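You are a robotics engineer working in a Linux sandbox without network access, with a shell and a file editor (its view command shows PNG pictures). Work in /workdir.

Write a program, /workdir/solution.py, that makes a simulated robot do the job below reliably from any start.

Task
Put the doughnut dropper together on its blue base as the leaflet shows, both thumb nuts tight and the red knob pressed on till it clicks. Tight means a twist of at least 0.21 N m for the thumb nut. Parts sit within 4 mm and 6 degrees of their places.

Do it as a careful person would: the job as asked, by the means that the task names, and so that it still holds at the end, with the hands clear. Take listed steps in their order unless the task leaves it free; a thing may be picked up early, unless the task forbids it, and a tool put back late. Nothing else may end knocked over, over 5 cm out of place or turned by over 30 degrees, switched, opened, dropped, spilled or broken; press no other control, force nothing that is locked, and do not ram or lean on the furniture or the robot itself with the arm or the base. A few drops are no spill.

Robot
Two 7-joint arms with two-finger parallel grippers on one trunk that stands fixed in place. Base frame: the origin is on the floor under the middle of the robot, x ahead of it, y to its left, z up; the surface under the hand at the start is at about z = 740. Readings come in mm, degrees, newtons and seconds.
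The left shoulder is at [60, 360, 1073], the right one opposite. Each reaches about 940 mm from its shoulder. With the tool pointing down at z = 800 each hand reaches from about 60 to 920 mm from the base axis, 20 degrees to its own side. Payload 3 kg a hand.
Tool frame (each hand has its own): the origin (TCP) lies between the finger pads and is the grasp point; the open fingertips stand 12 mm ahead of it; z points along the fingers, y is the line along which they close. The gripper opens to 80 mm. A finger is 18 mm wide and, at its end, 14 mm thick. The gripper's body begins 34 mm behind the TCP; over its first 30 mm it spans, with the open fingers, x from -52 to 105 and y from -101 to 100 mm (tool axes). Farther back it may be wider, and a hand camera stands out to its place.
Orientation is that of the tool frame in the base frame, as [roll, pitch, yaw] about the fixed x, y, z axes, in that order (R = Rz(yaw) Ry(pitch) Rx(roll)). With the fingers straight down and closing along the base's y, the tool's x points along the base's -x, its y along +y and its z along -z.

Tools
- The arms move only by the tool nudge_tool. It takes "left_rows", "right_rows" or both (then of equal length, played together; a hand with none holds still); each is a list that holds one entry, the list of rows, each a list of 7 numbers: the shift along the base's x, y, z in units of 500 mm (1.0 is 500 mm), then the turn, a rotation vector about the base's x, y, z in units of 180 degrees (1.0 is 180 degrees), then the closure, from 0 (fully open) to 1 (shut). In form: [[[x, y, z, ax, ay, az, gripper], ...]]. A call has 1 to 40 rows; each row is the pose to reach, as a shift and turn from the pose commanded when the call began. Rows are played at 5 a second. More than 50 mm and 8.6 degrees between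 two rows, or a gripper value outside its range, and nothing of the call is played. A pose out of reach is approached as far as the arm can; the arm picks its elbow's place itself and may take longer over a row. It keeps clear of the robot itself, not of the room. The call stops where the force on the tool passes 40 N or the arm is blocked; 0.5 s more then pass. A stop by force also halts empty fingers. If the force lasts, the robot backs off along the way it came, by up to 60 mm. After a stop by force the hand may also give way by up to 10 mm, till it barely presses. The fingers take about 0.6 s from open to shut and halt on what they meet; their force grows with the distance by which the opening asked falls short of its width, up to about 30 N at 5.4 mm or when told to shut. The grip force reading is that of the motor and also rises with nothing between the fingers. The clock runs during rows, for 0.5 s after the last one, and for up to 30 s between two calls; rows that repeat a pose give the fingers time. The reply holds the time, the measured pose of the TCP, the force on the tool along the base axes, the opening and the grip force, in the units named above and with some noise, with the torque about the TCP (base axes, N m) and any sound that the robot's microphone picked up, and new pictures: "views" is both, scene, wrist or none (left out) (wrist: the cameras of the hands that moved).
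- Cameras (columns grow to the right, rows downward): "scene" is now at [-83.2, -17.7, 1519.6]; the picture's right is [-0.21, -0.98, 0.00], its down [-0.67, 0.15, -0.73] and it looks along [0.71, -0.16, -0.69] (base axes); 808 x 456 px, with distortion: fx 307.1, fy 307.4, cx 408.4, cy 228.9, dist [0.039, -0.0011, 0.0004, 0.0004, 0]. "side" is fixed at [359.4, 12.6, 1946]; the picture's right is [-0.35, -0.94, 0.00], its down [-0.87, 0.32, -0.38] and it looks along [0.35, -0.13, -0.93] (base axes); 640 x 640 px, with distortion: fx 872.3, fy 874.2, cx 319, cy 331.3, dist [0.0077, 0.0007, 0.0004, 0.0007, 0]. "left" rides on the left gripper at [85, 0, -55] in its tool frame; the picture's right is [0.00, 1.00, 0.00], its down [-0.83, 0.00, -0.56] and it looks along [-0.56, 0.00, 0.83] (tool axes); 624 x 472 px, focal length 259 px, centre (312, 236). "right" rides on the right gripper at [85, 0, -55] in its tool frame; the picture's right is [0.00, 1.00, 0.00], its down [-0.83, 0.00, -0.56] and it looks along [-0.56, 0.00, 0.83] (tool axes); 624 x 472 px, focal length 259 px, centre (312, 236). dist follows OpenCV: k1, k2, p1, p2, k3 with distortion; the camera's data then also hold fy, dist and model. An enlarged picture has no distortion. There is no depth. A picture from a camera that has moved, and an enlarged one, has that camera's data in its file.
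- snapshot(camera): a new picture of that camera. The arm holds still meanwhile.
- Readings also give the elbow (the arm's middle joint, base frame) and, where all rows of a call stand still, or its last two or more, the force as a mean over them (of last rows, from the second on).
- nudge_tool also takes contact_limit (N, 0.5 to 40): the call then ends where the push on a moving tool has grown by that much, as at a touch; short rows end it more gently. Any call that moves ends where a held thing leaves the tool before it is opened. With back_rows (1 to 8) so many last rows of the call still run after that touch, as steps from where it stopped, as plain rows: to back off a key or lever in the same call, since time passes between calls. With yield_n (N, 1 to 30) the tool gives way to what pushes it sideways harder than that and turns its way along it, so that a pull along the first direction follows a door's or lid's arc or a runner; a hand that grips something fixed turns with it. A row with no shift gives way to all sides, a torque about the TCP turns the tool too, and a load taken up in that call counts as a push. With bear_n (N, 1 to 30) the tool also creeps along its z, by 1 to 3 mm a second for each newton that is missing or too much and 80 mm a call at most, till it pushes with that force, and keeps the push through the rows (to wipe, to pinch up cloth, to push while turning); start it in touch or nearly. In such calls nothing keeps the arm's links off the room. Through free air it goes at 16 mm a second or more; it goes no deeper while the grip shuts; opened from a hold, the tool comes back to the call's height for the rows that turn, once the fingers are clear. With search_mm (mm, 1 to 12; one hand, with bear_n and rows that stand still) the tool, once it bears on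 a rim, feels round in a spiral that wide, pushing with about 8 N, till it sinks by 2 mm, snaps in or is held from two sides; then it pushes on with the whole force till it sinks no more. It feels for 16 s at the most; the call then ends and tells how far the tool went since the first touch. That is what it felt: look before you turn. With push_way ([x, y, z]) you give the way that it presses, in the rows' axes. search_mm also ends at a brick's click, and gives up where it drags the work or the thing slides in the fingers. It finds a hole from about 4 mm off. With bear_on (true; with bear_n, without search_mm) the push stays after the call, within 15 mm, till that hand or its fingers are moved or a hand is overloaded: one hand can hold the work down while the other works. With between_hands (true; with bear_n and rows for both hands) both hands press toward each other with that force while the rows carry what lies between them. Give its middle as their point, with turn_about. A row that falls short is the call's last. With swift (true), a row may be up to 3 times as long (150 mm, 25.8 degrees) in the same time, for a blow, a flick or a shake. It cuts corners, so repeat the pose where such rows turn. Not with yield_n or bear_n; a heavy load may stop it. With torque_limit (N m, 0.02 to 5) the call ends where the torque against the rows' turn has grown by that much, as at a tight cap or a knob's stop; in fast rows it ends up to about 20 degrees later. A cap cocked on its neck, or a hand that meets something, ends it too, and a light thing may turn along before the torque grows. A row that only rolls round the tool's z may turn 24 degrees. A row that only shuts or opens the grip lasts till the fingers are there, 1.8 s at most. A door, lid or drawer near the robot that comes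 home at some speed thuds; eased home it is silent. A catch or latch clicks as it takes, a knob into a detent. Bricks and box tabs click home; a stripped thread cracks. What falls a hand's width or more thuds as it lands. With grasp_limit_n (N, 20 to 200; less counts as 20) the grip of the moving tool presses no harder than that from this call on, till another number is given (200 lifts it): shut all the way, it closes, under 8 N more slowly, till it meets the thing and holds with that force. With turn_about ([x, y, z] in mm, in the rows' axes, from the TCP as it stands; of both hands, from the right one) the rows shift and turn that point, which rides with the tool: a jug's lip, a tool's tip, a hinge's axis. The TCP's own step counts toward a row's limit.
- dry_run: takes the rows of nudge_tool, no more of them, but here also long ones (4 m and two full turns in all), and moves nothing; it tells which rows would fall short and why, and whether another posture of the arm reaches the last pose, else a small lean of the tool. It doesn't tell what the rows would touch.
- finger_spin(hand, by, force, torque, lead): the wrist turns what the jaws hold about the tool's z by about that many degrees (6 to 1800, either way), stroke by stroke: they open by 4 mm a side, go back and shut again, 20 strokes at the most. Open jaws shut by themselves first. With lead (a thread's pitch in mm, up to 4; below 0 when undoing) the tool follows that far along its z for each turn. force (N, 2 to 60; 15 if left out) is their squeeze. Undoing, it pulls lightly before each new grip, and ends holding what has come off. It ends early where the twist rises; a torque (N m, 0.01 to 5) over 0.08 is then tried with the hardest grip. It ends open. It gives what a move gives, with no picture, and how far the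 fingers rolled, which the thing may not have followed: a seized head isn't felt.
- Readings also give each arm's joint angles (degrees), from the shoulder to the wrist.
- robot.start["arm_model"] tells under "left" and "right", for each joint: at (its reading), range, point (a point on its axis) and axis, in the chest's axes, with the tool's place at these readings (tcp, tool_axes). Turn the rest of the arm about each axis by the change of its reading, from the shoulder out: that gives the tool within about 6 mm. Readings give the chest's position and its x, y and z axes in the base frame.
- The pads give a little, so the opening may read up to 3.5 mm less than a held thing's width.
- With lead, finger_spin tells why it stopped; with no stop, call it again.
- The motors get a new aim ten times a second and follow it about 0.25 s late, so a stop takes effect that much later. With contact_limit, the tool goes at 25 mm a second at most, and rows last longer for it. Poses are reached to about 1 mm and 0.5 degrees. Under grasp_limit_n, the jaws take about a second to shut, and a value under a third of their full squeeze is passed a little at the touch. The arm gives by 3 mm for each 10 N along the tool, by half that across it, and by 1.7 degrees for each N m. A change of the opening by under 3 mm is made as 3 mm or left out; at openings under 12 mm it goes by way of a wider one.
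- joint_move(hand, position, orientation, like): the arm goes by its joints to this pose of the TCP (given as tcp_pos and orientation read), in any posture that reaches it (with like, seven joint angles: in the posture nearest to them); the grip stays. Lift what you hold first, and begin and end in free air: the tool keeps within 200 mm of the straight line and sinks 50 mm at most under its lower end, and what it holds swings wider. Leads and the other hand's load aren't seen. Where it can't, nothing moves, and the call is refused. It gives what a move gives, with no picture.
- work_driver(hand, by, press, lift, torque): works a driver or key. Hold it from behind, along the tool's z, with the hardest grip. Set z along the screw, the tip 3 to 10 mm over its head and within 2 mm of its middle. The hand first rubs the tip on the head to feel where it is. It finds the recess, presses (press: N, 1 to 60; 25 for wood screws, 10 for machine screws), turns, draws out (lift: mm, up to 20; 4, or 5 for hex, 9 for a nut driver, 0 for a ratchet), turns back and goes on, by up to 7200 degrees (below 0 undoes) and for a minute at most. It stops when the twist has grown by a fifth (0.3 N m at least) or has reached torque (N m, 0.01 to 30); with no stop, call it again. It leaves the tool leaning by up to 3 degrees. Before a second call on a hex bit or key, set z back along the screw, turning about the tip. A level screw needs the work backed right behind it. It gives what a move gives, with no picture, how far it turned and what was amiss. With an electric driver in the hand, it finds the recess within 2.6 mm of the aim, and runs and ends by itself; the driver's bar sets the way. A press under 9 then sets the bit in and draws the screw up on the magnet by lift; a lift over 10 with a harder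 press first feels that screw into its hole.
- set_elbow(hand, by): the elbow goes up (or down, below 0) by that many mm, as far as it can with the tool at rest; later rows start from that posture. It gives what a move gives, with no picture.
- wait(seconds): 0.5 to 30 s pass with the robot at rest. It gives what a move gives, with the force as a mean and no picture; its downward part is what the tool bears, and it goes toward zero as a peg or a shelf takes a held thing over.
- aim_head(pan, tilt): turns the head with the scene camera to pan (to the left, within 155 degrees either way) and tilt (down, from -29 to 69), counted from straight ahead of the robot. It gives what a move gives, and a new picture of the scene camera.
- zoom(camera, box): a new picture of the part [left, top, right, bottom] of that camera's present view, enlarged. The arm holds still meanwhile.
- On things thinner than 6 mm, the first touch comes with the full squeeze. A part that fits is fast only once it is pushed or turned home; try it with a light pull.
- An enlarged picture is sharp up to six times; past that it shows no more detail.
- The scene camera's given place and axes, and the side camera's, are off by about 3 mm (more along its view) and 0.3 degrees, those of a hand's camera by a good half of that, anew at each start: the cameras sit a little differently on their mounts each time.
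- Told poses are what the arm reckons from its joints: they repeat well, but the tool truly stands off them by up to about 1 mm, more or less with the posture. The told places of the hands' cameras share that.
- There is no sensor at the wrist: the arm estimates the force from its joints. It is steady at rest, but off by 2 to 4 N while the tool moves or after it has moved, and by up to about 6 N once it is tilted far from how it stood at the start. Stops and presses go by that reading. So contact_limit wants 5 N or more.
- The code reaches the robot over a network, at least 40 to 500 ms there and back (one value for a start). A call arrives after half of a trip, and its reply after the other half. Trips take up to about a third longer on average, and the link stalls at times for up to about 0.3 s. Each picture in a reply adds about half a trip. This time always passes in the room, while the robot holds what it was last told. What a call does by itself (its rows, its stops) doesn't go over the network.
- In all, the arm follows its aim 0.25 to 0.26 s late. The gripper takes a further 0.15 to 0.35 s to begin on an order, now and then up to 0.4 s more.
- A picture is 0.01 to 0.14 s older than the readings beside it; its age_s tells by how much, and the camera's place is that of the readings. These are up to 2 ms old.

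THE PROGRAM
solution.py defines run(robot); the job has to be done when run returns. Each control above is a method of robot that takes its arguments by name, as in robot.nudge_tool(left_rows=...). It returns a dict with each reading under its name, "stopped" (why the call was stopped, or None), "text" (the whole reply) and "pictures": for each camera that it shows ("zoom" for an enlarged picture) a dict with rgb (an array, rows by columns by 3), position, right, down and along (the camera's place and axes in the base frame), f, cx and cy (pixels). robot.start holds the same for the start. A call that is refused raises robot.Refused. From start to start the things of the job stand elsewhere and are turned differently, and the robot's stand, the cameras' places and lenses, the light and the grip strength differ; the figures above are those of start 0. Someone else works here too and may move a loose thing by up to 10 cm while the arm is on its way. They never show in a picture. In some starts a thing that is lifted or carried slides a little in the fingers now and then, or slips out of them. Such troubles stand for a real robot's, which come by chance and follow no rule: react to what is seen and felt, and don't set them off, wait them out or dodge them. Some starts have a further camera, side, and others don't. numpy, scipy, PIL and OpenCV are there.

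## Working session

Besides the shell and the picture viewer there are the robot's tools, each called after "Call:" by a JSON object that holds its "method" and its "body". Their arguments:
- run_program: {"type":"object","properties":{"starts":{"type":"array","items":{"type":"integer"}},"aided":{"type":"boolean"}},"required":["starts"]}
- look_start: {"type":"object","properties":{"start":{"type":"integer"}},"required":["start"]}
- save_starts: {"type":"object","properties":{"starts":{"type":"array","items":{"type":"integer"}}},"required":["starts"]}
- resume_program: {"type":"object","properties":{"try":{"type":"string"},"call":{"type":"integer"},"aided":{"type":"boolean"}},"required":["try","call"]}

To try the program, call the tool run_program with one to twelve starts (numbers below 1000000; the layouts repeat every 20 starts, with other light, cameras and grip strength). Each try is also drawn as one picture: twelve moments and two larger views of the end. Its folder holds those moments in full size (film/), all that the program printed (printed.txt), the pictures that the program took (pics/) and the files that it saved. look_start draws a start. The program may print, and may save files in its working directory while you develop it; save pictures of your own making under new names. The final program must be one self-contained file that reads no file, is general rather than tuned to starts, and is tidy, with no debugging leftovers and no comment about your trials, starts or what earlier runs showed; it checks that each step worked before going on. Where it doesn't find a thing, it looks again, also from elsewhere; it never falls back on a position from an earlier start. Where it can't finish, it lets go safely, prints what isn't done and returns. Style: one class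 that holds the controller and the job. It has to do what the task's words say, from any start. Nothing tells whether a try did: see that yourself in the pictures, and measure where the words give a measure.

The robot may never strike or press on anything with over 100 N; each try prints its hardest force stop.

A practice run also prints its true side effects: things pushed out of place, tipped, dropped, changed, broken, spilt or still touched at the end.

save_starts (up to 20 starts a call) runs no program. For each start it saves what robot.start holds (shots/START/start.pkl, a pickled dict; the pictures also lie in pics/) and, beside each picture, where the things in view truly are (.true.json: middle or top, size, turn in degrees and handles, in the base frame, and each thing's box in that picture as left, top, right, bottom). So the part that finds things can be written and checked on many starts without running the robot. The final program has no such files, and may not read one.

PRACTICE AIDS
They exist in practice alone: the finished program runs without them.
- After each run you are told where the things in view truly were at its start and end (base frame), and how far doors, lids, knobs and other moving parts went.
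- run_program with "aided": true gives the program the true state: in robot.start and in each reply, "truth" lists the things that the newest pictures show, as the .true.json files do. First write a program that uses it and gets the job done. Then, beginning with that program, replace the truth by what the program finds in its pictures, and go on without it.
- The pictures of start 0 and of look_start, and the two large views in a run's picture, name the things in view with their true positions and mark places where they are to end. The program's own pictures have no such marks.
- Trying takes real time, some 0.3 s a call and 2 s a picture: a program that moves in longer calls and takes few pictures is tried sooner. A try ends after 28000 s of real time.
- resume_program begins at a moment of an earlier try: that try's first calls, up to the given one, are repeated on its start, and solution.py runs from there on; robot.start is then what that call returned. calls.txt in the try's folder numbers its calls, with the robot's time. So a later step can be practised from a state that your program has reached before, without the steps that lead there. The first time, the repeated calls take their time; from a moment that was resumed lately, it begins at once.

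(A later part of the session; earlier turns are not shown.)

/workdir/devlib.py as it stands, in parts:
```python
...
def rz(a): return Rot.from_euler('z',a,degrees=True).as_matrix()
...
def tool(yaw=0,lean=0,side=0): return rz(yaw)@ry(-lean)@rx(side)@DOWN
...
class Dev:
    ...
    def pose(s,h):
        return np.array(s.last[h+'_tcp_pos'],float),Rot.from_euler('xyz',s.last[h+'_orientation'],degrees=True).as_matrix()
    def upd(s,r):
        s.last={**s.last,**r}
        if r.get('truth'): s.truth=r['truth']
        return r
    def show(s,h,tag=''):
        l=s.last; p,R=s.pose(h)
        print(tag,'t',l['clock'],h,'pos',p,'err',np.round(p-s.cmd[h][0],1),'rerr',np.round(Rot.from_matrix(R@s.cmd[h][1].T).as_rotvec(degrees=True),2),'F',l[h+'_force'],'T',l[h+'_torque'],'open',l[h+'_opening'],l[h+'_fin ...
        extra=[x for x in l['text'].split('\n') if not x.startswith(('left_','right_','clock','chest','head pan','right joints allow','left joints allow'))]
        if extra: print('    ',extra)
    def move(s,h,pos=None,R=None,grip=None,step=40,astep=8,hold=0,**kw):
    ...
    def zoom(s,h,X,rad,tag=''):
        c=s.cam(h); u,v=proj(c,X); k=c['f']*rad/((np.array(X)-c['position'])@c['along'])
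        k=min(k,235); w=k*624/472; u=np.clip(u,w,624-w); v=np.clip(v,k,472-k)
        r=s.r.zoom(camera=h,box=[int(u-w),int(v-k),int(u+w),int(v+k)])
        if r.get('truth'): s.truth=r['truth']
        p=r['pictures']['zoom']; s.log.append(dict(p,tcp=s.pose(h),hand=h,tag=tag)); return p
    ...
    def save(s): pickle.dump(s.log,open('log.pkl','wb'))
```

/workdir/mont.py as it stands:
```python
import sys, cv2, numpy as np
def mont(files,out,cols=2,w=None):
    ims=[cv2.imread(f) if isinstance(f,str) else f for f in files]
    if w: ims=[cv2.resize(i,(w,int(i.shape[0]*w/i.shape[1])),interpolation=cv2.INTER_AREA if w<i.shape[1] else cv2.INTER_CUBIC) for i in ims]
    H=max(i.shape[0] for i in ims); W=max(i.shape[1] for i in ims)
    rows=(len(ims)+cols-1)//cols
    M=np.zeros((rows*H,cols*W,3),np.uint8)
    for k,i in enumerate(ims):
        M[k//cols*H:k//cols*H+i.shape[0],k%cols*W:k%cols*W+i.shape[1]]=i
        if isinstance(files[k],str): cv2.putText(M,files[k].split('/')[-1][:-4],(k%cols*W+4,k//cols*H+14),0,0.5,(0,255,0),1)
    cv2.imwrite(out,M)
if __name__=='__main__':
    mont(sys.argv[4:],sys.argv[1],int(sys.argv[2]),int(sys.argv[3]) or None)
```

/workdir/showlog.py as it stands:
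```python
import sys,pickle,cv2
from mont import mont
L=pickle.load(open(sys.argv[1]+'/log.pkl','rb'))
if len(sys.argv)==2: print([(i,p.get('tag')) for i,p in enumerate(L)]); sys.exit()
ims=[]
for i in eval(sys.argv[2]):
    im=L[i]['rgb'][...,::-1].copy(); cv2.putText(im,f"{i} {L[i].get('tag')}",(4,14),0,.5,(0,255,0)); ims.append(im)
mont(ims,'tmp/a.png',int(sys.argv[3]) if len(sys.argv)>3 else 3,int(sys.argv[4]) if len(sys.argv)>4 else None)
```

View /workdir/tmp/a.png

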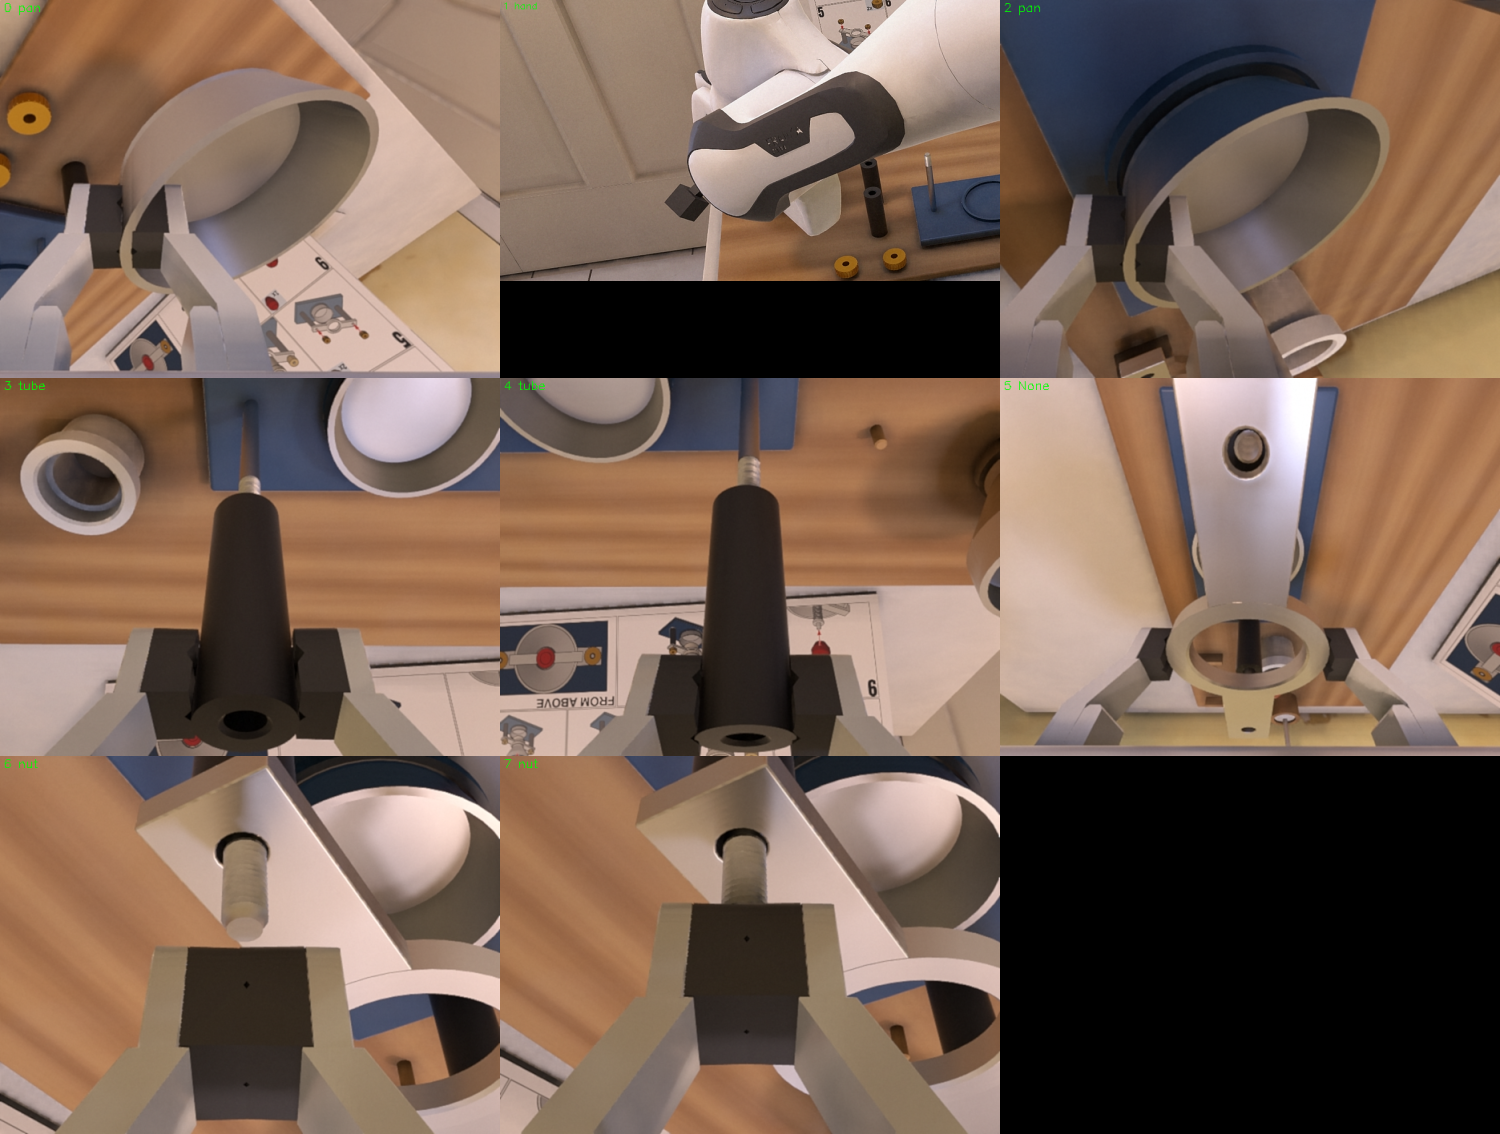

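```bash
cd /workdir
R=$(ls -d runs/* | tail -1); sed -n 50,62p $R/calls.txt
cat > solution.py <<'E'
import sys,os; sys.path.insert(0,'/workdir')
from devlib import *
import contextlib
def run(robot):
  with open('out.txt','w') as f, contextlib.redirect_stdout(f):
    robot.start=robot.wait(seconds=.5)
    d=Dev(robot); h='right'; Z=752; yb=0.6; b=np.array([746,-129.7,Z])
    def tr(n):
        robot_=robot.snapshot(camera='scene'); print('   truth',[(t['centre'],t['yaw'],t['tilt'],t['foot_top_z']) for t in robot_['truth'] if t['name']==n])
    up=np.array([0,0,1.])
    c=np.array([670,9.7,Z]); R=tool(-39); g=c+up*15
    d.move(h,g+up*170,R,grip=.45); d.move(h,g+up*25); d.move(h,g,step=10,contact_limit=8); d.show(h,'nut down')
    d.move(h,grip=1.,hold=4); d.show(h,'nut grip'); d.move(h,g+up*130,step=20); tr('thumb nut')
    g2=b+rz(yb)@[0,-80,0]+up*(111+15)
    d.move(h,g2+up*20,tool(-39),step=25); d.move(h,g2+up*6,step=10,hold=1); d.zoom(h,g2-up*10,30,'nut')
    d.move(h,g2-up*20,step=2,contact_limit=6); d.show(h,'nut set'); tr('thumb nut'); print(d.last[h+'_joint angles'])
    for by in (360,720,1800,1800,1800):
        d.upd(robot.finger_spin(hand=h,by=by,lead=1.25,torque=0.3)); d.show(h,'spin'); print(d.last[h+'_joint angles']); tr('thumb nut')
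        d.zoom(h,g2-up*20,35,'nut')
        if d.last['stopped']: break
    d.save()
E
```

```text
50 78.5 s nudge_tool
51 78.6 s snapshot
52 81.5 s nudge_tool
53 82.6 s nudge_tool
54 82.7 s snapshot
55 86.1 s nudge_tool
56 87.9 s nudge_tool
57 89.5 s nudge_tool
58 89.5 s snapshot
59 94.1 s nudge_tool
60 95.6 s nudge_tool
61 96.7 s nudge_tool
62 98.9 s nudge_tool
```

Call:
{"method": "resume_program", "body": {"try": "runs/007_start0", "call": 58, "aided": true}}

```text
start 0: the program ran to its end; ended at 285 s after 24 calls; force stops 0; side effects: none; picture: runs/008_start0/film.png
truly, at the start (base frame, mm): dropper base middle [746.0, -130.0, 807.0], turned -89.0 degrees; drip pan middle [693.0, 160.0, 764.0], turned -89.0 degrees; bridge plate middle [691.0, -385.0, 770.0], turned -89.0 degrees; forming sleeve middle [783.0, -299.0, 774.0], turned -89.0 degrees; batter hopper middle [818.0, 126.0, 795.0], turned -89.0 degrees; dropper plunger middle [810.0, -454.0, 839.0], turned 1.0 degrees; spacer tube middle [734.0, 25.0, 787.0], turned -89.0 degrees; spacer tube middle [794.0, 26.0, 787.0], turned -89.0 degrees; plunger knob middle [784.0, -379.0, 766.0], turned -179.0 degrees; thumb nut middle [669.0, 69.0, 760.0], turned -179.0 degrees; thumb nut middle [670.0, 9.0, 760.0], turned -179.0 degrees
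truly, at the end (base frame, mm): dropper base middle [746.0, -130.0, 807.0], turned -90.0 degrees; drip pan middle [745.0, -130.0, 779.0], turned -138.0 degrees; bridge plate middle [746.0, -130.0, 841.0], turned -90.0 degrees; forming sleeve middle [783.0, -299.0, 774.0], turned -89.0 degrees; batter hopper middle [818.0, 126.0, 795.0], turned -89.0 degrees; dropper plunger middle [810.0, -454.0, 839.0], turned 1.0 degrees; spacer tube middle [747.0, -211.0, 802.0], turned -134.0 degrees; spacer tube middle [746.0, -51.0, 802.0], turned -120.0 degrees; plunger knob middle [784.0, -379.0, 766.0], turned -179.0 degrees; thumb nut middle [669.0, 70.0, 760.0], turned -179.0 degrees; thumb nut middle [747.0, -210.0, 853.0], turned 164.0 degrees; doughnut dropper board middle [806.0, -129.0, 762.0], turned -89.0 degrees; leaflet middle [1105.0, -126.0, 873.0], turned -84.0 degrees
```

```bash
cd /workdir; cat > out.sh <<'E'
R=$(ls -d runs/* | tail -1); echo $R; sed -E "s/rerr \[[^]]*\]//; s/ elb .*//; s/; the commanded pose now lies on the row's line, as far along as the tool got//g; s/the force on the tool changed by as much as was asked/TOUCH/g" $R/out.txt | cut -c1-420
E
sh out.sh; R=$(ls -d runs/* | tail -1); python3 showlog.py $R "range(len(L))" 3 400; wc -l $R/calls.txt
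```

```text
runs/008_start0
nut down t 95.6 right pos [670.4  10.2 767.1] err [0.4 0.5 0.1]  F [-1.5, -0.1, 0.9] T [-0.18, -0.15, -0.02] open 43.6 0.0 stop None
nut grip t 97.6 right pos [670.3   9.9 767.1] err [0.3 0.2 0.1]  F [-1.7, 0.0, 1.1] T [-0.18, -0.36, -0.11] open 26.9 29.9 stop None
   truth [([669.0, 70.0, 760.0], -179.0, 0, [752.0, 768.0]), ([670.0, 10.0, 890.0], -175.0, 0, [882.0, 898.0])]
nut set t 106.2 right pos [ 747.3 -210.   867.3] err [0. 0. 0.]  F [0.0, -1.7, 0.7] T [-0.18, -0.01, 0.0] open 26.8 30.1 stop stopped in row 10 (right hand): TOUCH
     ["stopped in row 10 (right hand): TOUCH"]
   truth [([669.0, 70.0, 760.0], -179.0, 0, [752.0, 768.0]), ([747.0, -210.0, 860.0], -175.0, 0, [852.0, 868.0])]
[27.3, 42.4, -18.3, 89.1, 15.7, 51.1, 42.8]
spin t 134.6 right pos [ 746.5 -209.2  866.3] err [-0.8  0.8 -1. ]  F [0.1, -1.6, 0.0] T [0.04, -0.04, 0.09] open 41.9 0.0 stop None
     ['fingers rolled: 360.0', 'strokes: 3']
[22.7, 41.6, -12.5, 89.3, 10.6, 50.5, 45.6]
   truth [([669.0, 70.0, 760.0], -179.0, 0, [752.0, 768.0]), ([747.0, -210.0, 859.0], -175.0, 0, [851.0, 867.0])]
spin t 186.3 right pos [ 746.6 -209.2  863.7] err [-0.7  0.8 -3.6]  F [-1.7, -1.1, 0.7] T [0.02, -0.12, -0.13] open 41.9 0.1 stop None
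     ['fingers rolled: 720.0', 'strokes: 5']
[18.4, 41.4, -7.4, 89.1, 6.5, 50.2, 47.9]
   truth [([669.0, 70.0, 760.0], -179.0, 0, [752.0, 768.0]), ([747.0, -210.0, 856.0], -174.0, 0, [848.0, 864.0])]
spin t 249.7 right pos [ 746.1 -210.   860.9] err [-1.2  0.  -6.4]  F [-0.6, -1.2, -0.5] T [-0.11, 0.09, 0.0] open 41.9 0.0 stop None
     ['fingers rolled: 970.0', 'strokes: 6']
[27.3, 42.8, -18.3, 89.5, 16.5, 50.2, 112.8]
   truth [([669.0, 70.0, 760.0], -179.0, 0, [752.0, 768.0]), ([746.0, -210.0, 853.0], -65.0, 0, [845.0, 861.0])]
spin t 284.6 right pos [ 746.  -210.1  859.7] err [-1.3 -0.1 -7.6]  F [-1.3, -1.3, -0.3] T [-0.07, -0.02, -0.18] open 41.8 0.1 stop the twist at the wrist rose to the torque asked for
     ['fingers rolled: 156.0', 'strokes: 4', 'stopped: the twist at the wrist rose to the torque asked for']
[16.0, 41.2, -4.4, 89.9, 3.6, 48.8, 41.9]
   truth [([669.0, 70.0, 760.0], -179.0, 0, [752.0, 768.0]), ([747.0, -210.0, 853.0], 164.0, 0, [845.0, 861.0])]
82 runs/008_start0/calls.txt
```

View /workdir/tmp/a.png

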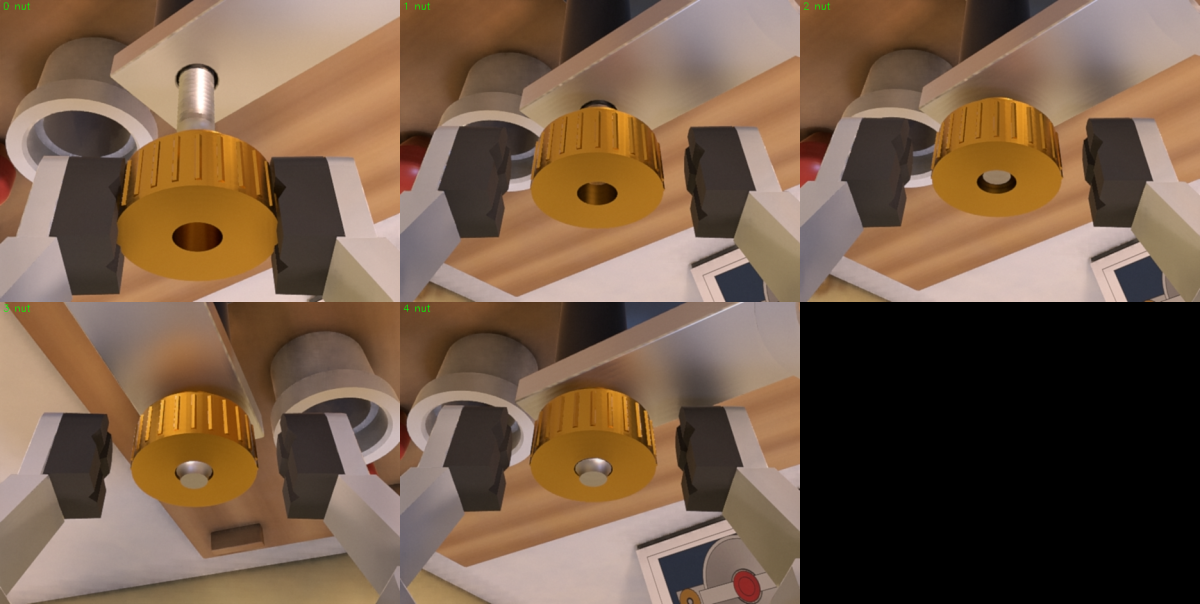

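```bash
cd /workdir
tail -9 runs/008_start0/calls.txt
cat > solution.py <<'E'
import sys,os; sys.path.insert(0,'/workdir')
from devlib import *
import contextlib
def run(robot):
  with open('out.txt','w') as f, contextlib.redirect_stdout(f):
    robot.start=robot.wait(seconds=.5)
    d=Dev(robot); h='right'
    def tr():
        r=robot.snapshot(camera='scene'); print('   truth',[(t['centre'],t['yaw']) for t in r['truth'] if t['name'] in('thumb nut','dropper base') and t['centre'][2]>800])
    tr()
    for tq in (0.06,0.1,0.15,0.2,0.25,0.3,0.3,0.4,0.5,0.7,1.0):
        r=d.upd(robot.finger_spin(hand=h,by=360,lead=1.25,torque=tq)); print(tq,r['clock'],r['fingers rolled'],r['strokes'],r['stopped'],[k for k in r if not k.startswith(('left','right','chest','head','clock','text','stop','fingers r','strokes','pict','truth'))]); tr()
E
```

```text
74 186.3 s finger_spin
75 186.4 s snapshot
76 186.5 s zoom
77 249.7 s finger_spin
78 249.7 s snapshot
79 249.8 s zoom
80 284.6 s finger_spin
81 284.6 s snapshot
82 284.8 s zoom
```

Call:
{"method": "resume_program", "body": {"try": "runs/008_start0", "call": 79, "aided": true}}

```text
start 0: the program ran to its end; ended at 520 s after 24 calls; force stops 0; side effects: none; picture: runs/009_start0/film.png
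truly, at the start (base frame, mm): dropper base middle [746.0, -130.0, 807.0], turned -89.0 degrees; drip pan middle [693.0, 160.0, 764.0], turned -89.0 degrees; bridge plate middle [691.0, -385.0, 770.0], turned -89.0 degrees; forming sleeve middle [783.0, -299.0, 774.0], turned -89.0 degrees; batter hopper middle [818.0, 126.0, 795.0], turned -89.0 degrees; dropper plunger middle [810.0, -454.0, 839.0], turned 1.0 degrees; spacer tube middle [734.0, 25.0, 787.0], turned -89.0 degrees; spacer tube middle [794.0, 26.0, 787.0], turned -89.0 degrees; plunger knob middle [784.0, -379.0, 766.0], turned -179.0 degrees; thumb nut middle [669.0, 69.0, 760.0], turned -179.0 degrees; thumb nut middle [670.0, 9.0, 760.0], turned -179.0 degrees
truly, at the end (base frame, mm): dropper base middle [745.0, -131.0, 807.0], turned -90.0 degrees; drip pan middle [745.0, -131.0, 779.0], turned -138.0 degrees; bridge plate middle [746.0, -132.0, 841.0], turned -90.0 degrees; forming sleeve middle [783.0, -299.0, 774.0], turned -89.0 degrees; batter hopper middle [818.0, 126.0, 795.0], turned -89.0 degrees; dropper plunger middle [810.0, -454.0, 839.0], turned 1.0 degrees; spacer tube middle [745.0, -212.0, 802.0], turned -135.0 degrees; spacer tube middle [746.0, -52.0, 802.0], turned -120.0 degrees; plunger knob middle [784.0, -379.0, 766.0], turned -179.0 degrees; thumb nut middle [669.0, 69.0, 760.0], turned -179.0 degrees; thumb nut middle [745.0, -211.0, 853.0], turned 160.0 degrees; doughnut dropper board middle [806.0, -129.0, 762.0], turned -89.0 degrees; leaflet middle [1105.0, -126.0, 873.0], turned -84.0 degrees
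```

```bash
cd /workdir; sh out.sh
```

```text
runs/009_start0
   truth [([746.0, -130.0, 807.0], -89.0), ([747.0, -210.0, 853.0], -65.0)]
0.06 278.5 103.0 3 the twist at the wrist rose to the torque asked for []
   truth [([746.0, -130.0, 807.0], -89.0), ([747.0, -210.0, 853.0], -169.0)]
0.1 290.9 2.0 2 the twist at the wrist rose to the torque asked for []
   truth [([746.0, -130.0, 807.0], -89.0), ([747.0, -210.0, 853.0], -180.0)]
0.15 303.6 2.0 2 the twist at the wrist rose to the torque asked for []
   truth [([746.0, -130.0, 807.0], -89.0), ([747.0, -210.0, 853.0], 175.0)]
0.2 316.4 2.0 2 the twist at the wrist rose to the torque asked for []
   truth [([746.0, -130.0, 807.0], -89.0), ([747.0, -210.0, 853.0], 170.0)]
0.25 329.6 7.0 2 the twist at the wrist rose to the torque asked for []
   truth [([746.0, -130.0, 807.0], -89.0), ([747.0, -210.0, 853.0], 166.0)]
0.3 362.8 360.0 3 None []
   truth [([746.0, -130.0, 807.0], -89.0), ([747.0, -210.0, 853.0], 165.0)]
0.3 403.3 327.0 4 the twist at the wrist rose to the torque asked for []
   truth [([746.0, -130.0, 807.0], -90.0), ([747.0, -210.0, 853.0], 162.0)]
0.4 430.2 98.0 3 the twist at the wrist rose to the torque asked for []
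   truth [([746.0, -131.0, 807.0], -90.0), ([746.0, -211.0, 853.0], 162.0)]
0.5 460.6 251.0 4 it turns too hard, or the strokes slip, at about 0.46 N m []
   truth [([746.0, -131.0, 807.0], -90.0), ([746.0, -211.0, 853.0], 161.0)]
0.7 490.4 360.0 3 None []
   truth [([745.0, -131.0, 807.0], -90.0), ([745.0, -211.0, 853.0], 160.0)]
1.0 520.0 360.0 3 None []
   truth [([745.0, -131.0, 807.0], -90.0), ([745.0, -211.0, 853.0], 160.0)]
```

```bash
cd /workdir
cat > solution.py <<'E'
import sys,os; sys.path.insert(0,'/workdir')
from devlib import *
import contextlib
def run(robot):
  with open('out.txt','w') as f, contextlib.redirect_stdout(f):
    robot.start=robot.wait(seconds=.5)
    d=Dev(robot); h='right'
    def tr():
        r=robot.snapshot(camera='scene'); return [(t['yaw']) for t in r['truth'] if t['name'] in('thumb nut','dropper base') and t['centre'][2]>800]
    def tq(n=4): return np.array([d.upd(robot.wait(seconds=.5))['right_torque'][2] for i in range(n)])
    d.cmd[h]=d.pose(h)
    d.move(h,R=rz(60)@d.cmd[h][1],grip=.5)
    d.move(h,grip=1.,hold=3); d.move(h,R=rz(-90)@d.cmd[h][1]); d.move(h,grip=.5,hold=2)
    d.move(h,R=rz(100)@d.cmd[h][1],grip=.5)
    print(tr())
    for step in (5,5,5,5,5,5,5,5,8,8,15,30):
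        d.move(h,grip=1.,hold=3); z=tq(2)
        r=d.move(h,R=rz(-step)@d.cmd[h][1],astep=2); a=tq(); ff=d.last['right_finger_force']; d.move(h,grip=.55,hold=2); b=tq()
        print(step,z,r['right_torque'][2],a,b,'twist',round(a.mean()-b.mean(),3),tr(),ff,d.last['right_force'])
E
```

```text
(no output)
```

Call:
{"method": "resume_program", "body": {"try": "runs/008_start0", "call": 79, "aided": true}}

```text
start 0: the program ran to its end; ended at 454 s after 175 calls; force stops 0; side effects: none; picture: runs/010_start0/film.png
truly, at the start (base frame, mm): dropper base middle [746.0, -130.0, 807.0], turned -89.0 degrees; drip pan middle [693.0, 160.0, 764.0], turned -89.0 degrees; bridge plate middle [691.0, -385.0, 770.0], turned -89.0 degrees; forming sleeve middle [783.0, -299.0, 774.0], turned -89.0 degrees; batter hopper middle [818.0, 126.0, 795.0], turned -89.0 degrees; dropper plunger middle [810.0, -454.0, 839.0], turned 1.0 degrees; spacer tube middle [734.0, 25.0, 787.0], turned -89.0 degrees; spacer tube middle [794.0, 26.0, 787.0], turned -89.0 degrees; plunger knob middle [784.0, -379.0, 766.0], turned -179.0 degrees; thumb nut middle [669.0, 69.0, 760.0], turned -179.0 degrees; thumb nut middle [670.0, 9.0, 760.0], turned -179.0 degrees
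truly, at the end (base frame, mm): dropper base middle [741.0, -144.0, 807.0], turned -93.0 degrees; drip pan middle [740.0, -143.0, 779.0], turned -141.0 degrees; bridge plate middle [742.0, -144.0, 841.0], turned -93.0 degrees; forming sleeve middle [783.0, -306.0, 774.0], turned -89.0 degrees; batter hopper middle [818.0, 119.0, 795.0], turned -89.0 degrees; dropper plunger middle [810.0, -461.0, 839.0], turned 1.0 degrees; spacer tube middle [737.0, -225.0, 802.0], turned -138.0 degrees; spacer tube middle [745.0, -65.0, 802.0], turned -123.0 degrees; plunger knob middle [784.0, -386.0, 766.0], turned -179.0 degrees; thumb nut middle [669.0, 62.0, 760.0], turned -179.0 degrees; thumb nut middle [737.0, -224.0, 853.0], turned 160.0 degrees; doughnut dropper board middle [806.0, -136.0, 762.0], turned -89.0 degrees; leaflet middle [1105.0, -126.0, 873.0], turned -84.0 degrees
```

```bash
cd /workdir; sh out.sh
```

```text
runs/010_start0
[-89.0, -155.0]
5 [-0.03 -0.02] -0.23 [-0.26 -0.25 -0.25 -0.24] [-0.22 -0.23 -0.22 -0.24] twist -0.022 [-89.0, -158.0] 30.4 [-0.5, -1.3, 0.1]
5 [-0.25 -0.24] -0.26 [-0.25 -0.25 -0.27 -0.25] [-0.23 -0.24 -0.24 -0.23] twist -0.02 [-89.0, -163.0] 30.3 [-0.6, -0.9, -1.1]
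5 [-0.25 -0.26] -0.14 [-0.17 -0.18 -0.18 -0.19] [-0.19 -0.18 -0.22 -0.18] twist 0.013 [-89.0, -168.0] 30.4 [-0.6, -1.6, -1.3]
5 [-0.09 -0.11] -0.17 [-0.14 -0.16 -0.16 -0.17] [-0.23 -0.26 -0.24 -0.25] twist 0.087 [-89.0, -173.0] 30.2 [-0.2, -3.2, -0.7]
5 [-0.19 -0.19] 0.0 [-0.05 -0.06 -0.06 -0.06] [-0.07 -0.06 -0.08 -0.06] twist 0.01 [-89.0, -178.0] 30.1 [-0.6, -1.4, -0.5]
5 [-0.08 -0.07] -0.15 [-0.16 -0.18 -0.18 -0.18] [-0.17 -0.19 -0.18 -0.16] twist 0.0 [-89.0, -179.0] 30.5 [-0.8, -1.6, -0.3]
5 [-0.22 -0.23] 0.01 [ 0.   -0.02 -0.08 -0.07] [-0.11 -0.1  -0.11 -0.12] twist 0.068 [-89.0, 179.0] 30.1 [-1.5, -1.5, -0.3]
5 [-0.07 -0.12] -0.02 [-0.06 -0.03 -0.06 -0.04] [-0.13 -0.15 -0.15 -0.13] twist 0.093 [-89.0, 175.0] 30.4 [-1.4, -2.1, 0.0]
8 [-0.2  -0.19] 0.2 [0.05 0.02 0.04 0.09] [-0.06 -0.05 -0.06 -0.04] twist 0.103 [-89.0, 170.0] 30.3 [-0.6, -2.1, 0.0]
8 [-0.06 -0.02] 0.15 [ 0.05 -0.01  0.02  0.05] [-0.09 -0.11 -0.1  -0.1 ] twist 0.128 [-90.0, 164.0] 29.7 [-1.2, -2.3, 0.0]
15 [ 0.   -0.03] 0.04 [ 0.01 -0.03 -0.02  0.03] [-0.08 -0.07 -0.07 -0.08] twist 0.073 [-91.0, 163.0] 29.6 [-0.5, -2.6, -1.0]
30 [0. 0.] -0.05 [-0.08 -0.06 -0.06 -0.04] [-0.06 -0.06 -0.09 -0.07] twist 0.01 [-93.0, 160.0] 23.4 [-0.6, -1.4, -0.1]
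```

```bash
cd /workdir
cat > solution.py <<'E'
import sys,os; sys.path.insert(0,'/workdir')
from devlib import *
import contextlib
def run(robot):
  with open('out.txt','w') as f, contextlib.redirect_stdout(f):
    robot.start=robot.wait(seconds=.5)
    d=Dev(robot); h='right'; Z=752; yb=0.2; b=np.array([746,-130.2,Z])
    def tr(n):
        robot_=robot.snapshot(camera='scene'); print('   truth',[(t['centre'],t['yaw'],t['tilt'],t['foot_top_z']) for t in robot_['truth'] if t['name']==n])
    up=np.array([0,0,1.])
    def pick(h,g,R,w,n,high=130,lift=100):
        d.move(h,g+up*high,R,grip=1-w/80); d.move(h,g+up*25); d.move(h,g,step=10,contact_limit=8); d.show(h,n+' down')
        d.move(h,grip=1.,hold=4); d.show(h,'grip'); d.move(h,g+up*lift,step=20); tr(n)
    def place(h,g,R,w,n,high,near,look,rad,lim=6):
        d.move(h,g+up*high,R,step=25); d.move(h,g+up*near,step=15,hold=1); d.zoom(h,look,rad,n)
        d.move(h,g-up*8,step=3,contact_limit=lim); d.show(h,'set'); tr(n)
        d.move(h,grip=1-w/80,hold=3); d.move(h,g+up*80,step=20); tr(n)
    d.move(h,d.cmd[h][0]+up*80,grip=0.)
    pick(h,np.array([783,-299,Z+45]),tool(-60),78,'forming sleeve',lift=130)
    place(h,b+up*(61+45),tool(-60),78,'forming sleeve',60,38,b+up*110,55)
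    d.zoom(h,b+up*100,55,'sleeve in')
    d.move(h,[600,-300,1000],tool(0))
    h='left'; d.move(h,[600,300,1000],tool(0))
    c=np.array([818,125.7,Z]); az=-30; e=rz(az)[:,0]
    pick(h,c-53*e+up*81,tool(az+90-180),25,'batter hopper',lift=30); d.zoom(h,c+up*80,80,'hopper')
    c2=np.array([700,90+40,Z])
    c2=np.array([690,165,Z]); place(h,c2-53*e+up*81,tool(az-90),25,'batter hopper',30,10,c2+up*50,80)
    d.move(h,[500,400,1000],tool(0))
    h='right'; az=40; e=rz(az)[:,0]; d.move(h,[600,-100,1000],tool(az-90))
    pick(h,c2-53*e+up*81,tool(az-90),25,'batter hopper',high=80,lift=130)
    az=10; e=rz(az)[:,0]
    place(h,b-53*e+up*(81+93.5),tool(az-90),25,'batter hopper',35,16,b+up*140,80)
    d.zoom(h,b+up*150,80,'hopper in')
    d.move(h,[700,-300,1020],tool(-90))
    c=np.array([810,-454,Z])
    pick(h,c+up*158,tool(-89.4),40,'dropper plunger',high=80,lift=45); d.zoom(h,c+up*140,90,'plunger')
    d.move(h,[780,-330,Z+158+195],step=25)
    place(h,b+up*(158+60),tool(0),40,'dropper plunger',135,50,b+up*200,90)
    d.move(h,b+up*290+[-20,0,0]); d.zoom(h,b+up*190,75,'plunger in')
    d.move(h,[700,-330,1040],tool(-70))
    pick(h,np.array([784,-379,Z+19]),tool(-70),50,'plunger knob',high=200,lift=270)
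    g=b+up*(60+175+19)
    d.move(h,g+up*20,tool(0),step=25); d.move(h,g+up*5,hold=1); d.zoom(h,g-up*15,40,'knob')
    d.move(h,g-up*20,step=2,contact_limit=6); d.show(h,'knob touch'); tr('plunger knob')
    for lim in (12,20,30):
        d.move(h,g-up*25,step=2,contact_limit=lim); d.show(h,'knob push'); tr('plunger knob'); tr('dropper plunger')
        if 'click' in d.last['text']: break
    d.move(h,grip=.3,hold=3); d.zoom(h,g-up*15,40,'knob'); d.move(h,g+up*50); tr('plunger knob')
    d.save()
E
```

```text
(no output)
```

Call:
{"method": "resume_program", "body": {"try": "runs/008_start0", "call": 82, "aided": true}}

```text
start 0: the program ran to its end; ended at 459 s after 95 calls; force stops 0; side effects: drop hopper on the floor; picture: runs/011_start0/film.png
truly, at the start (base frame, mm): dropper base middle [746.0, -130.0, 807.0], turned -89.0 degrees; drip pan middle [693.0, 160.0, 764.0], turned -89.0 degrees; bridge plate middle [691.0, -385.0, 770.0], turned -89.0 degrees; forming sleeve middle [783.0, -299.0, 774.0], turned -89.0 degrees; batter hopper middle [818.0, 126.0, 795.0], turned -89.0 degrees; dropper plunger middle [810.0, -454.0, 839.0], turned 1.0 degrees; spacer tube middle [734.0, 25.0, 787.0], turned -89.0 degrees; spacer tube middle [794.0, 26.0, 787.0], turned -89.0 degrees; plunger knob middle [784.0, -379.0, 766.0], turned -179.0 degrees; thumb nut middle [669.0, 69.0, 760.0], turned -179.0 degrees; thumb nut middle [670.0, 9.0, 760.0], turned -179.0 degrees
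truly, at the end (base frame, mm): dropper base middle [638.0, 134.0, 812.0], turned -80.0 degrees; drip pan middle [641.0, 132.0, 784.0], turned -128.0 degrees; bridge plate middle [632.0, 136.0, 845.0], turned -80.0 degrees; forming sleeve middle [783.0, -299.0, 774.0], turned -89.0 degrees; batter hopper middle [1503.0, 473.0, 39.0], turned -25.0 degrees; dropper plunger middle [805.0, -52.0, 766.0], turned 161.0 degrees; spacer tube middle [652.0, 54.0, 816.0], turned -124.0 degrees; spacer tube middle [625.0, 211.0, 798.0], turned -110.0 degrees; plunger knob middle [652.0, -183.0, 768.0], turned 54.0 degrees; thumb nut middle [668.0, 70.0, 761.0], turned -179.0 degrees; thumb nut middle [643.0, 59.0, 865.0], turned 174.0 degrees; doughnut dropper board middle [806.0, -129.0, 762.0], turned -89.0 degrees; leaflet middle [1105.0, -126.0, 873.0], turned -84.0 degrees
```

```bash
cd /workdir; sh out.sh | grep -v '\["stopped in row [0-9]* (.*hand): TOUCH"\]'; R=$(ls -d runs/* | tail -1); python3 showlog.py $R "range(len(L))" 4 440
```

```text
runs/011_start0
forming sleeve down t 330.5 right pos [ 783.4 -298.7  812.9] err [0. 0. 0.]  F [-1.2, -2.3, -0.1] T [-0.07, -0.1, -0.08] open 79.6 0.0 stop stopped in row 3 (right hand): TOUCH
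grip t 333.1 right pos [ 782.9 -298.9  813.1] err [-0.5 -0.2  0.2]  F [-1.4, -1.5, 1.7] T [0.15, -0.22, 0.06] open 0.0 23.4 stop None
   truth [([783.0, -299.0, 774.0], -89.0, 0, [752.0, 795.0])]
set t 342.1 right pos [ 745.4 -130.3  849.8] err [-0.6 -0.1 -0.2]  F [-0.9, -0.7, 0.8] T [-0.03, 0.0, -0.1] open 0.0 22.7 stop None
   truth [([783.0, -299.0, 774.0], -89.0, 0, [752.0, 795.0])]
   truth [([783.0, -299.0, 774.0], -89.0, 0, [752.0, 795.0])]
batter hopper down t 364.4 left pos [772.3 152.  832.4] err [ 0.2 -0.2 -0.6]  F [1.1, 1.2, 0.5] T [-0.27, 0.16, -0.14] open 25.0 0.1 stop None
grip t 366.4 left pos [772.  152.  832.1] err [-0.1 -0.2 -0.9]  F [0.0, 1.3, 0.7] T [-0.39, 0.13, -0.16] open 3.7 29.7 stop None
   truth [([818.0, 127.0, 826.0], -89.0, 0, [782.0, 870.0])]
set t 374.8 left pos [643.9 190.9 832.4] err [0. 0. 0.]  F [0.8, 2.0, -2.6] T [-0.27, 0.21, -0.13] open 3.7 30.8 stop stopped in row 6 (left hand): TOUCH
   truth [([690.0, 165.0, 796.0], -89.0, 0, [752.0, 839.0])]
   truth [([690.0, 165.0, 795.0], -89.0, 0, [752.0, 839.0])]
batter hopper down t 392.9 right pos [648.1 136.7 858.9] err [0. 0. 0.]  F [-4.7, -4.6, -9.1] T [0.03, -0.05, -0.18] open 21.1 0.1 stop stopped in row 2 (right hand): TOUCH
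grip t 395.3 right pos [648.  138.6 862.4] err [-0.1  1.9  3.5]  F [-3.9, -0.1, -2.5] T [-0.15, 0.04, -0.15] open 0.0 23.7 stop None
   truth [([1503.0, 473.0, 39.0], -25.0, 63, [-50.0, 127.0])]
set t 403.5 right pos [ 692.7 -139.8  917.8] err [-1.1 -0.4 -0.7]  F [0.1, -1.5, 0.2] T [0.09, 0.0, -0.31] open 0.0 23.4 stop None
   truth [([1503.0, 473.0, 39.0], -25.0, 63, [-50.0, 127.0])]
   truth [([1503.0, 473.0, 39.0], -25.0, 63, [-50.0, 127.0])]
dropper plunger down t 413.0 right pos [ 808.9 -453.9  908.9] err [-1.1  0.1 -1.1]  F [-0.6, -2.1, 0.1] T [0.02, -0.11, 0.06] open 40.0 0.0 stop None
grip t 415.0 right pos [ 808.9 -453.9  909. ] err [-1.1  0.1 -1. ]  F [-0.5, -2.2, 0.1] T [0.06, -0.13, 0.06] open 18.5 29.9 stop None
   truth [([809.0, -454.0, 884.0], 1.0, 0, [797.0, 972.0])]
set t 428.4 right pos [ 746.1 -130.1  961.9] err [ 0.1  0.1 -0.1]  F [-1.2, -1.1, 1.3] T [0.05, -0.09, -0.12] open 0.0 23.3 stop None
   truth [([805.0, -52.0, 766.0], 160.0, 93, [740.0, 792.0])]
   truth [([805.0, -52.0, 766.0], 160.0, 93, [740.0, 792.0])]
plunger knob down t 439.8 right pos [ 783.8 -379.1  771.4] err [-0.2 -0.1  0.4]  F [0.4, -1.3, 0.7] T [-0.06, 0.13, -0.12] open 50.0 0.1 stop None
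grip t 442.2 right pos [ 783.9 -378.9  771. ] err [-0.1  0.1  0. ]  F [-0.8, -1.6, 0.1] T [-0.13, -0.04, -0.2] open 30.9 29.6 stop None
   truth [([784.0, -379.0, 1036.0], -179.0, 1, [1022.0, 1050.0])]
knob touch t 452.8 right pos [ 745.7 -129.9  986. ] err [-0.3  0.3  0. ]  F [-0.5, -2.1, 0.2] T [-0.09, 0.06, 0.06] open 30.9 29.5 stop None
   truth [([746.0, -130.0, 981.0], -109.0, 1, [967.0, 996.0])]
knob push t 454.1 right pos [ 746.  -130.   981.4] err [0.  0.2 0.4]  F [-1.0, -1.3, -0.1] T [-0.09, -0.21, -0.03] open 30.9 29.8 stop None
   truth [([746.0, -130.0, 977.0], -109.0, 1, [962.0, 991.0])]
   truth [([805.0, -52.0, 766.0], 160.0, 93, [740.0, 792.0])]
knob push t 455.1 right pos [ 745.9 -130.   981.6] err [-0.1  0.2  0.6]  F [-0.9, -1.3, -0.1] T [-0.09, -0.21, -0.01] open 30.9 30.3 stop None
   truth [([746.0, -130.0, 977.0], -109.0, 1, [962.0, 991.0])]
   truth [([805.0, -52.0, 766.0], 160.0, 93, [740.0, 792.0])]
knob push t 456.1 right pos [ 745.9 -130.   981.5] err [-0.1  0.2  0.5]  F [-0.9, -1.3, 0.0] T [-0.1, -0.22, -0.01] open 30.9 30.4 stop None
   truth [([746.0, -130.0, 977.0], -109.0, 1, [962.0, 991.0])]
   truth [([805.0, -52.0, 766.0], 160.0, 93, [740.0, 792.0])]
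   truth [([652.0, -183.0, 768.0], 54.0, 90, [748.0, 788.0])]
```

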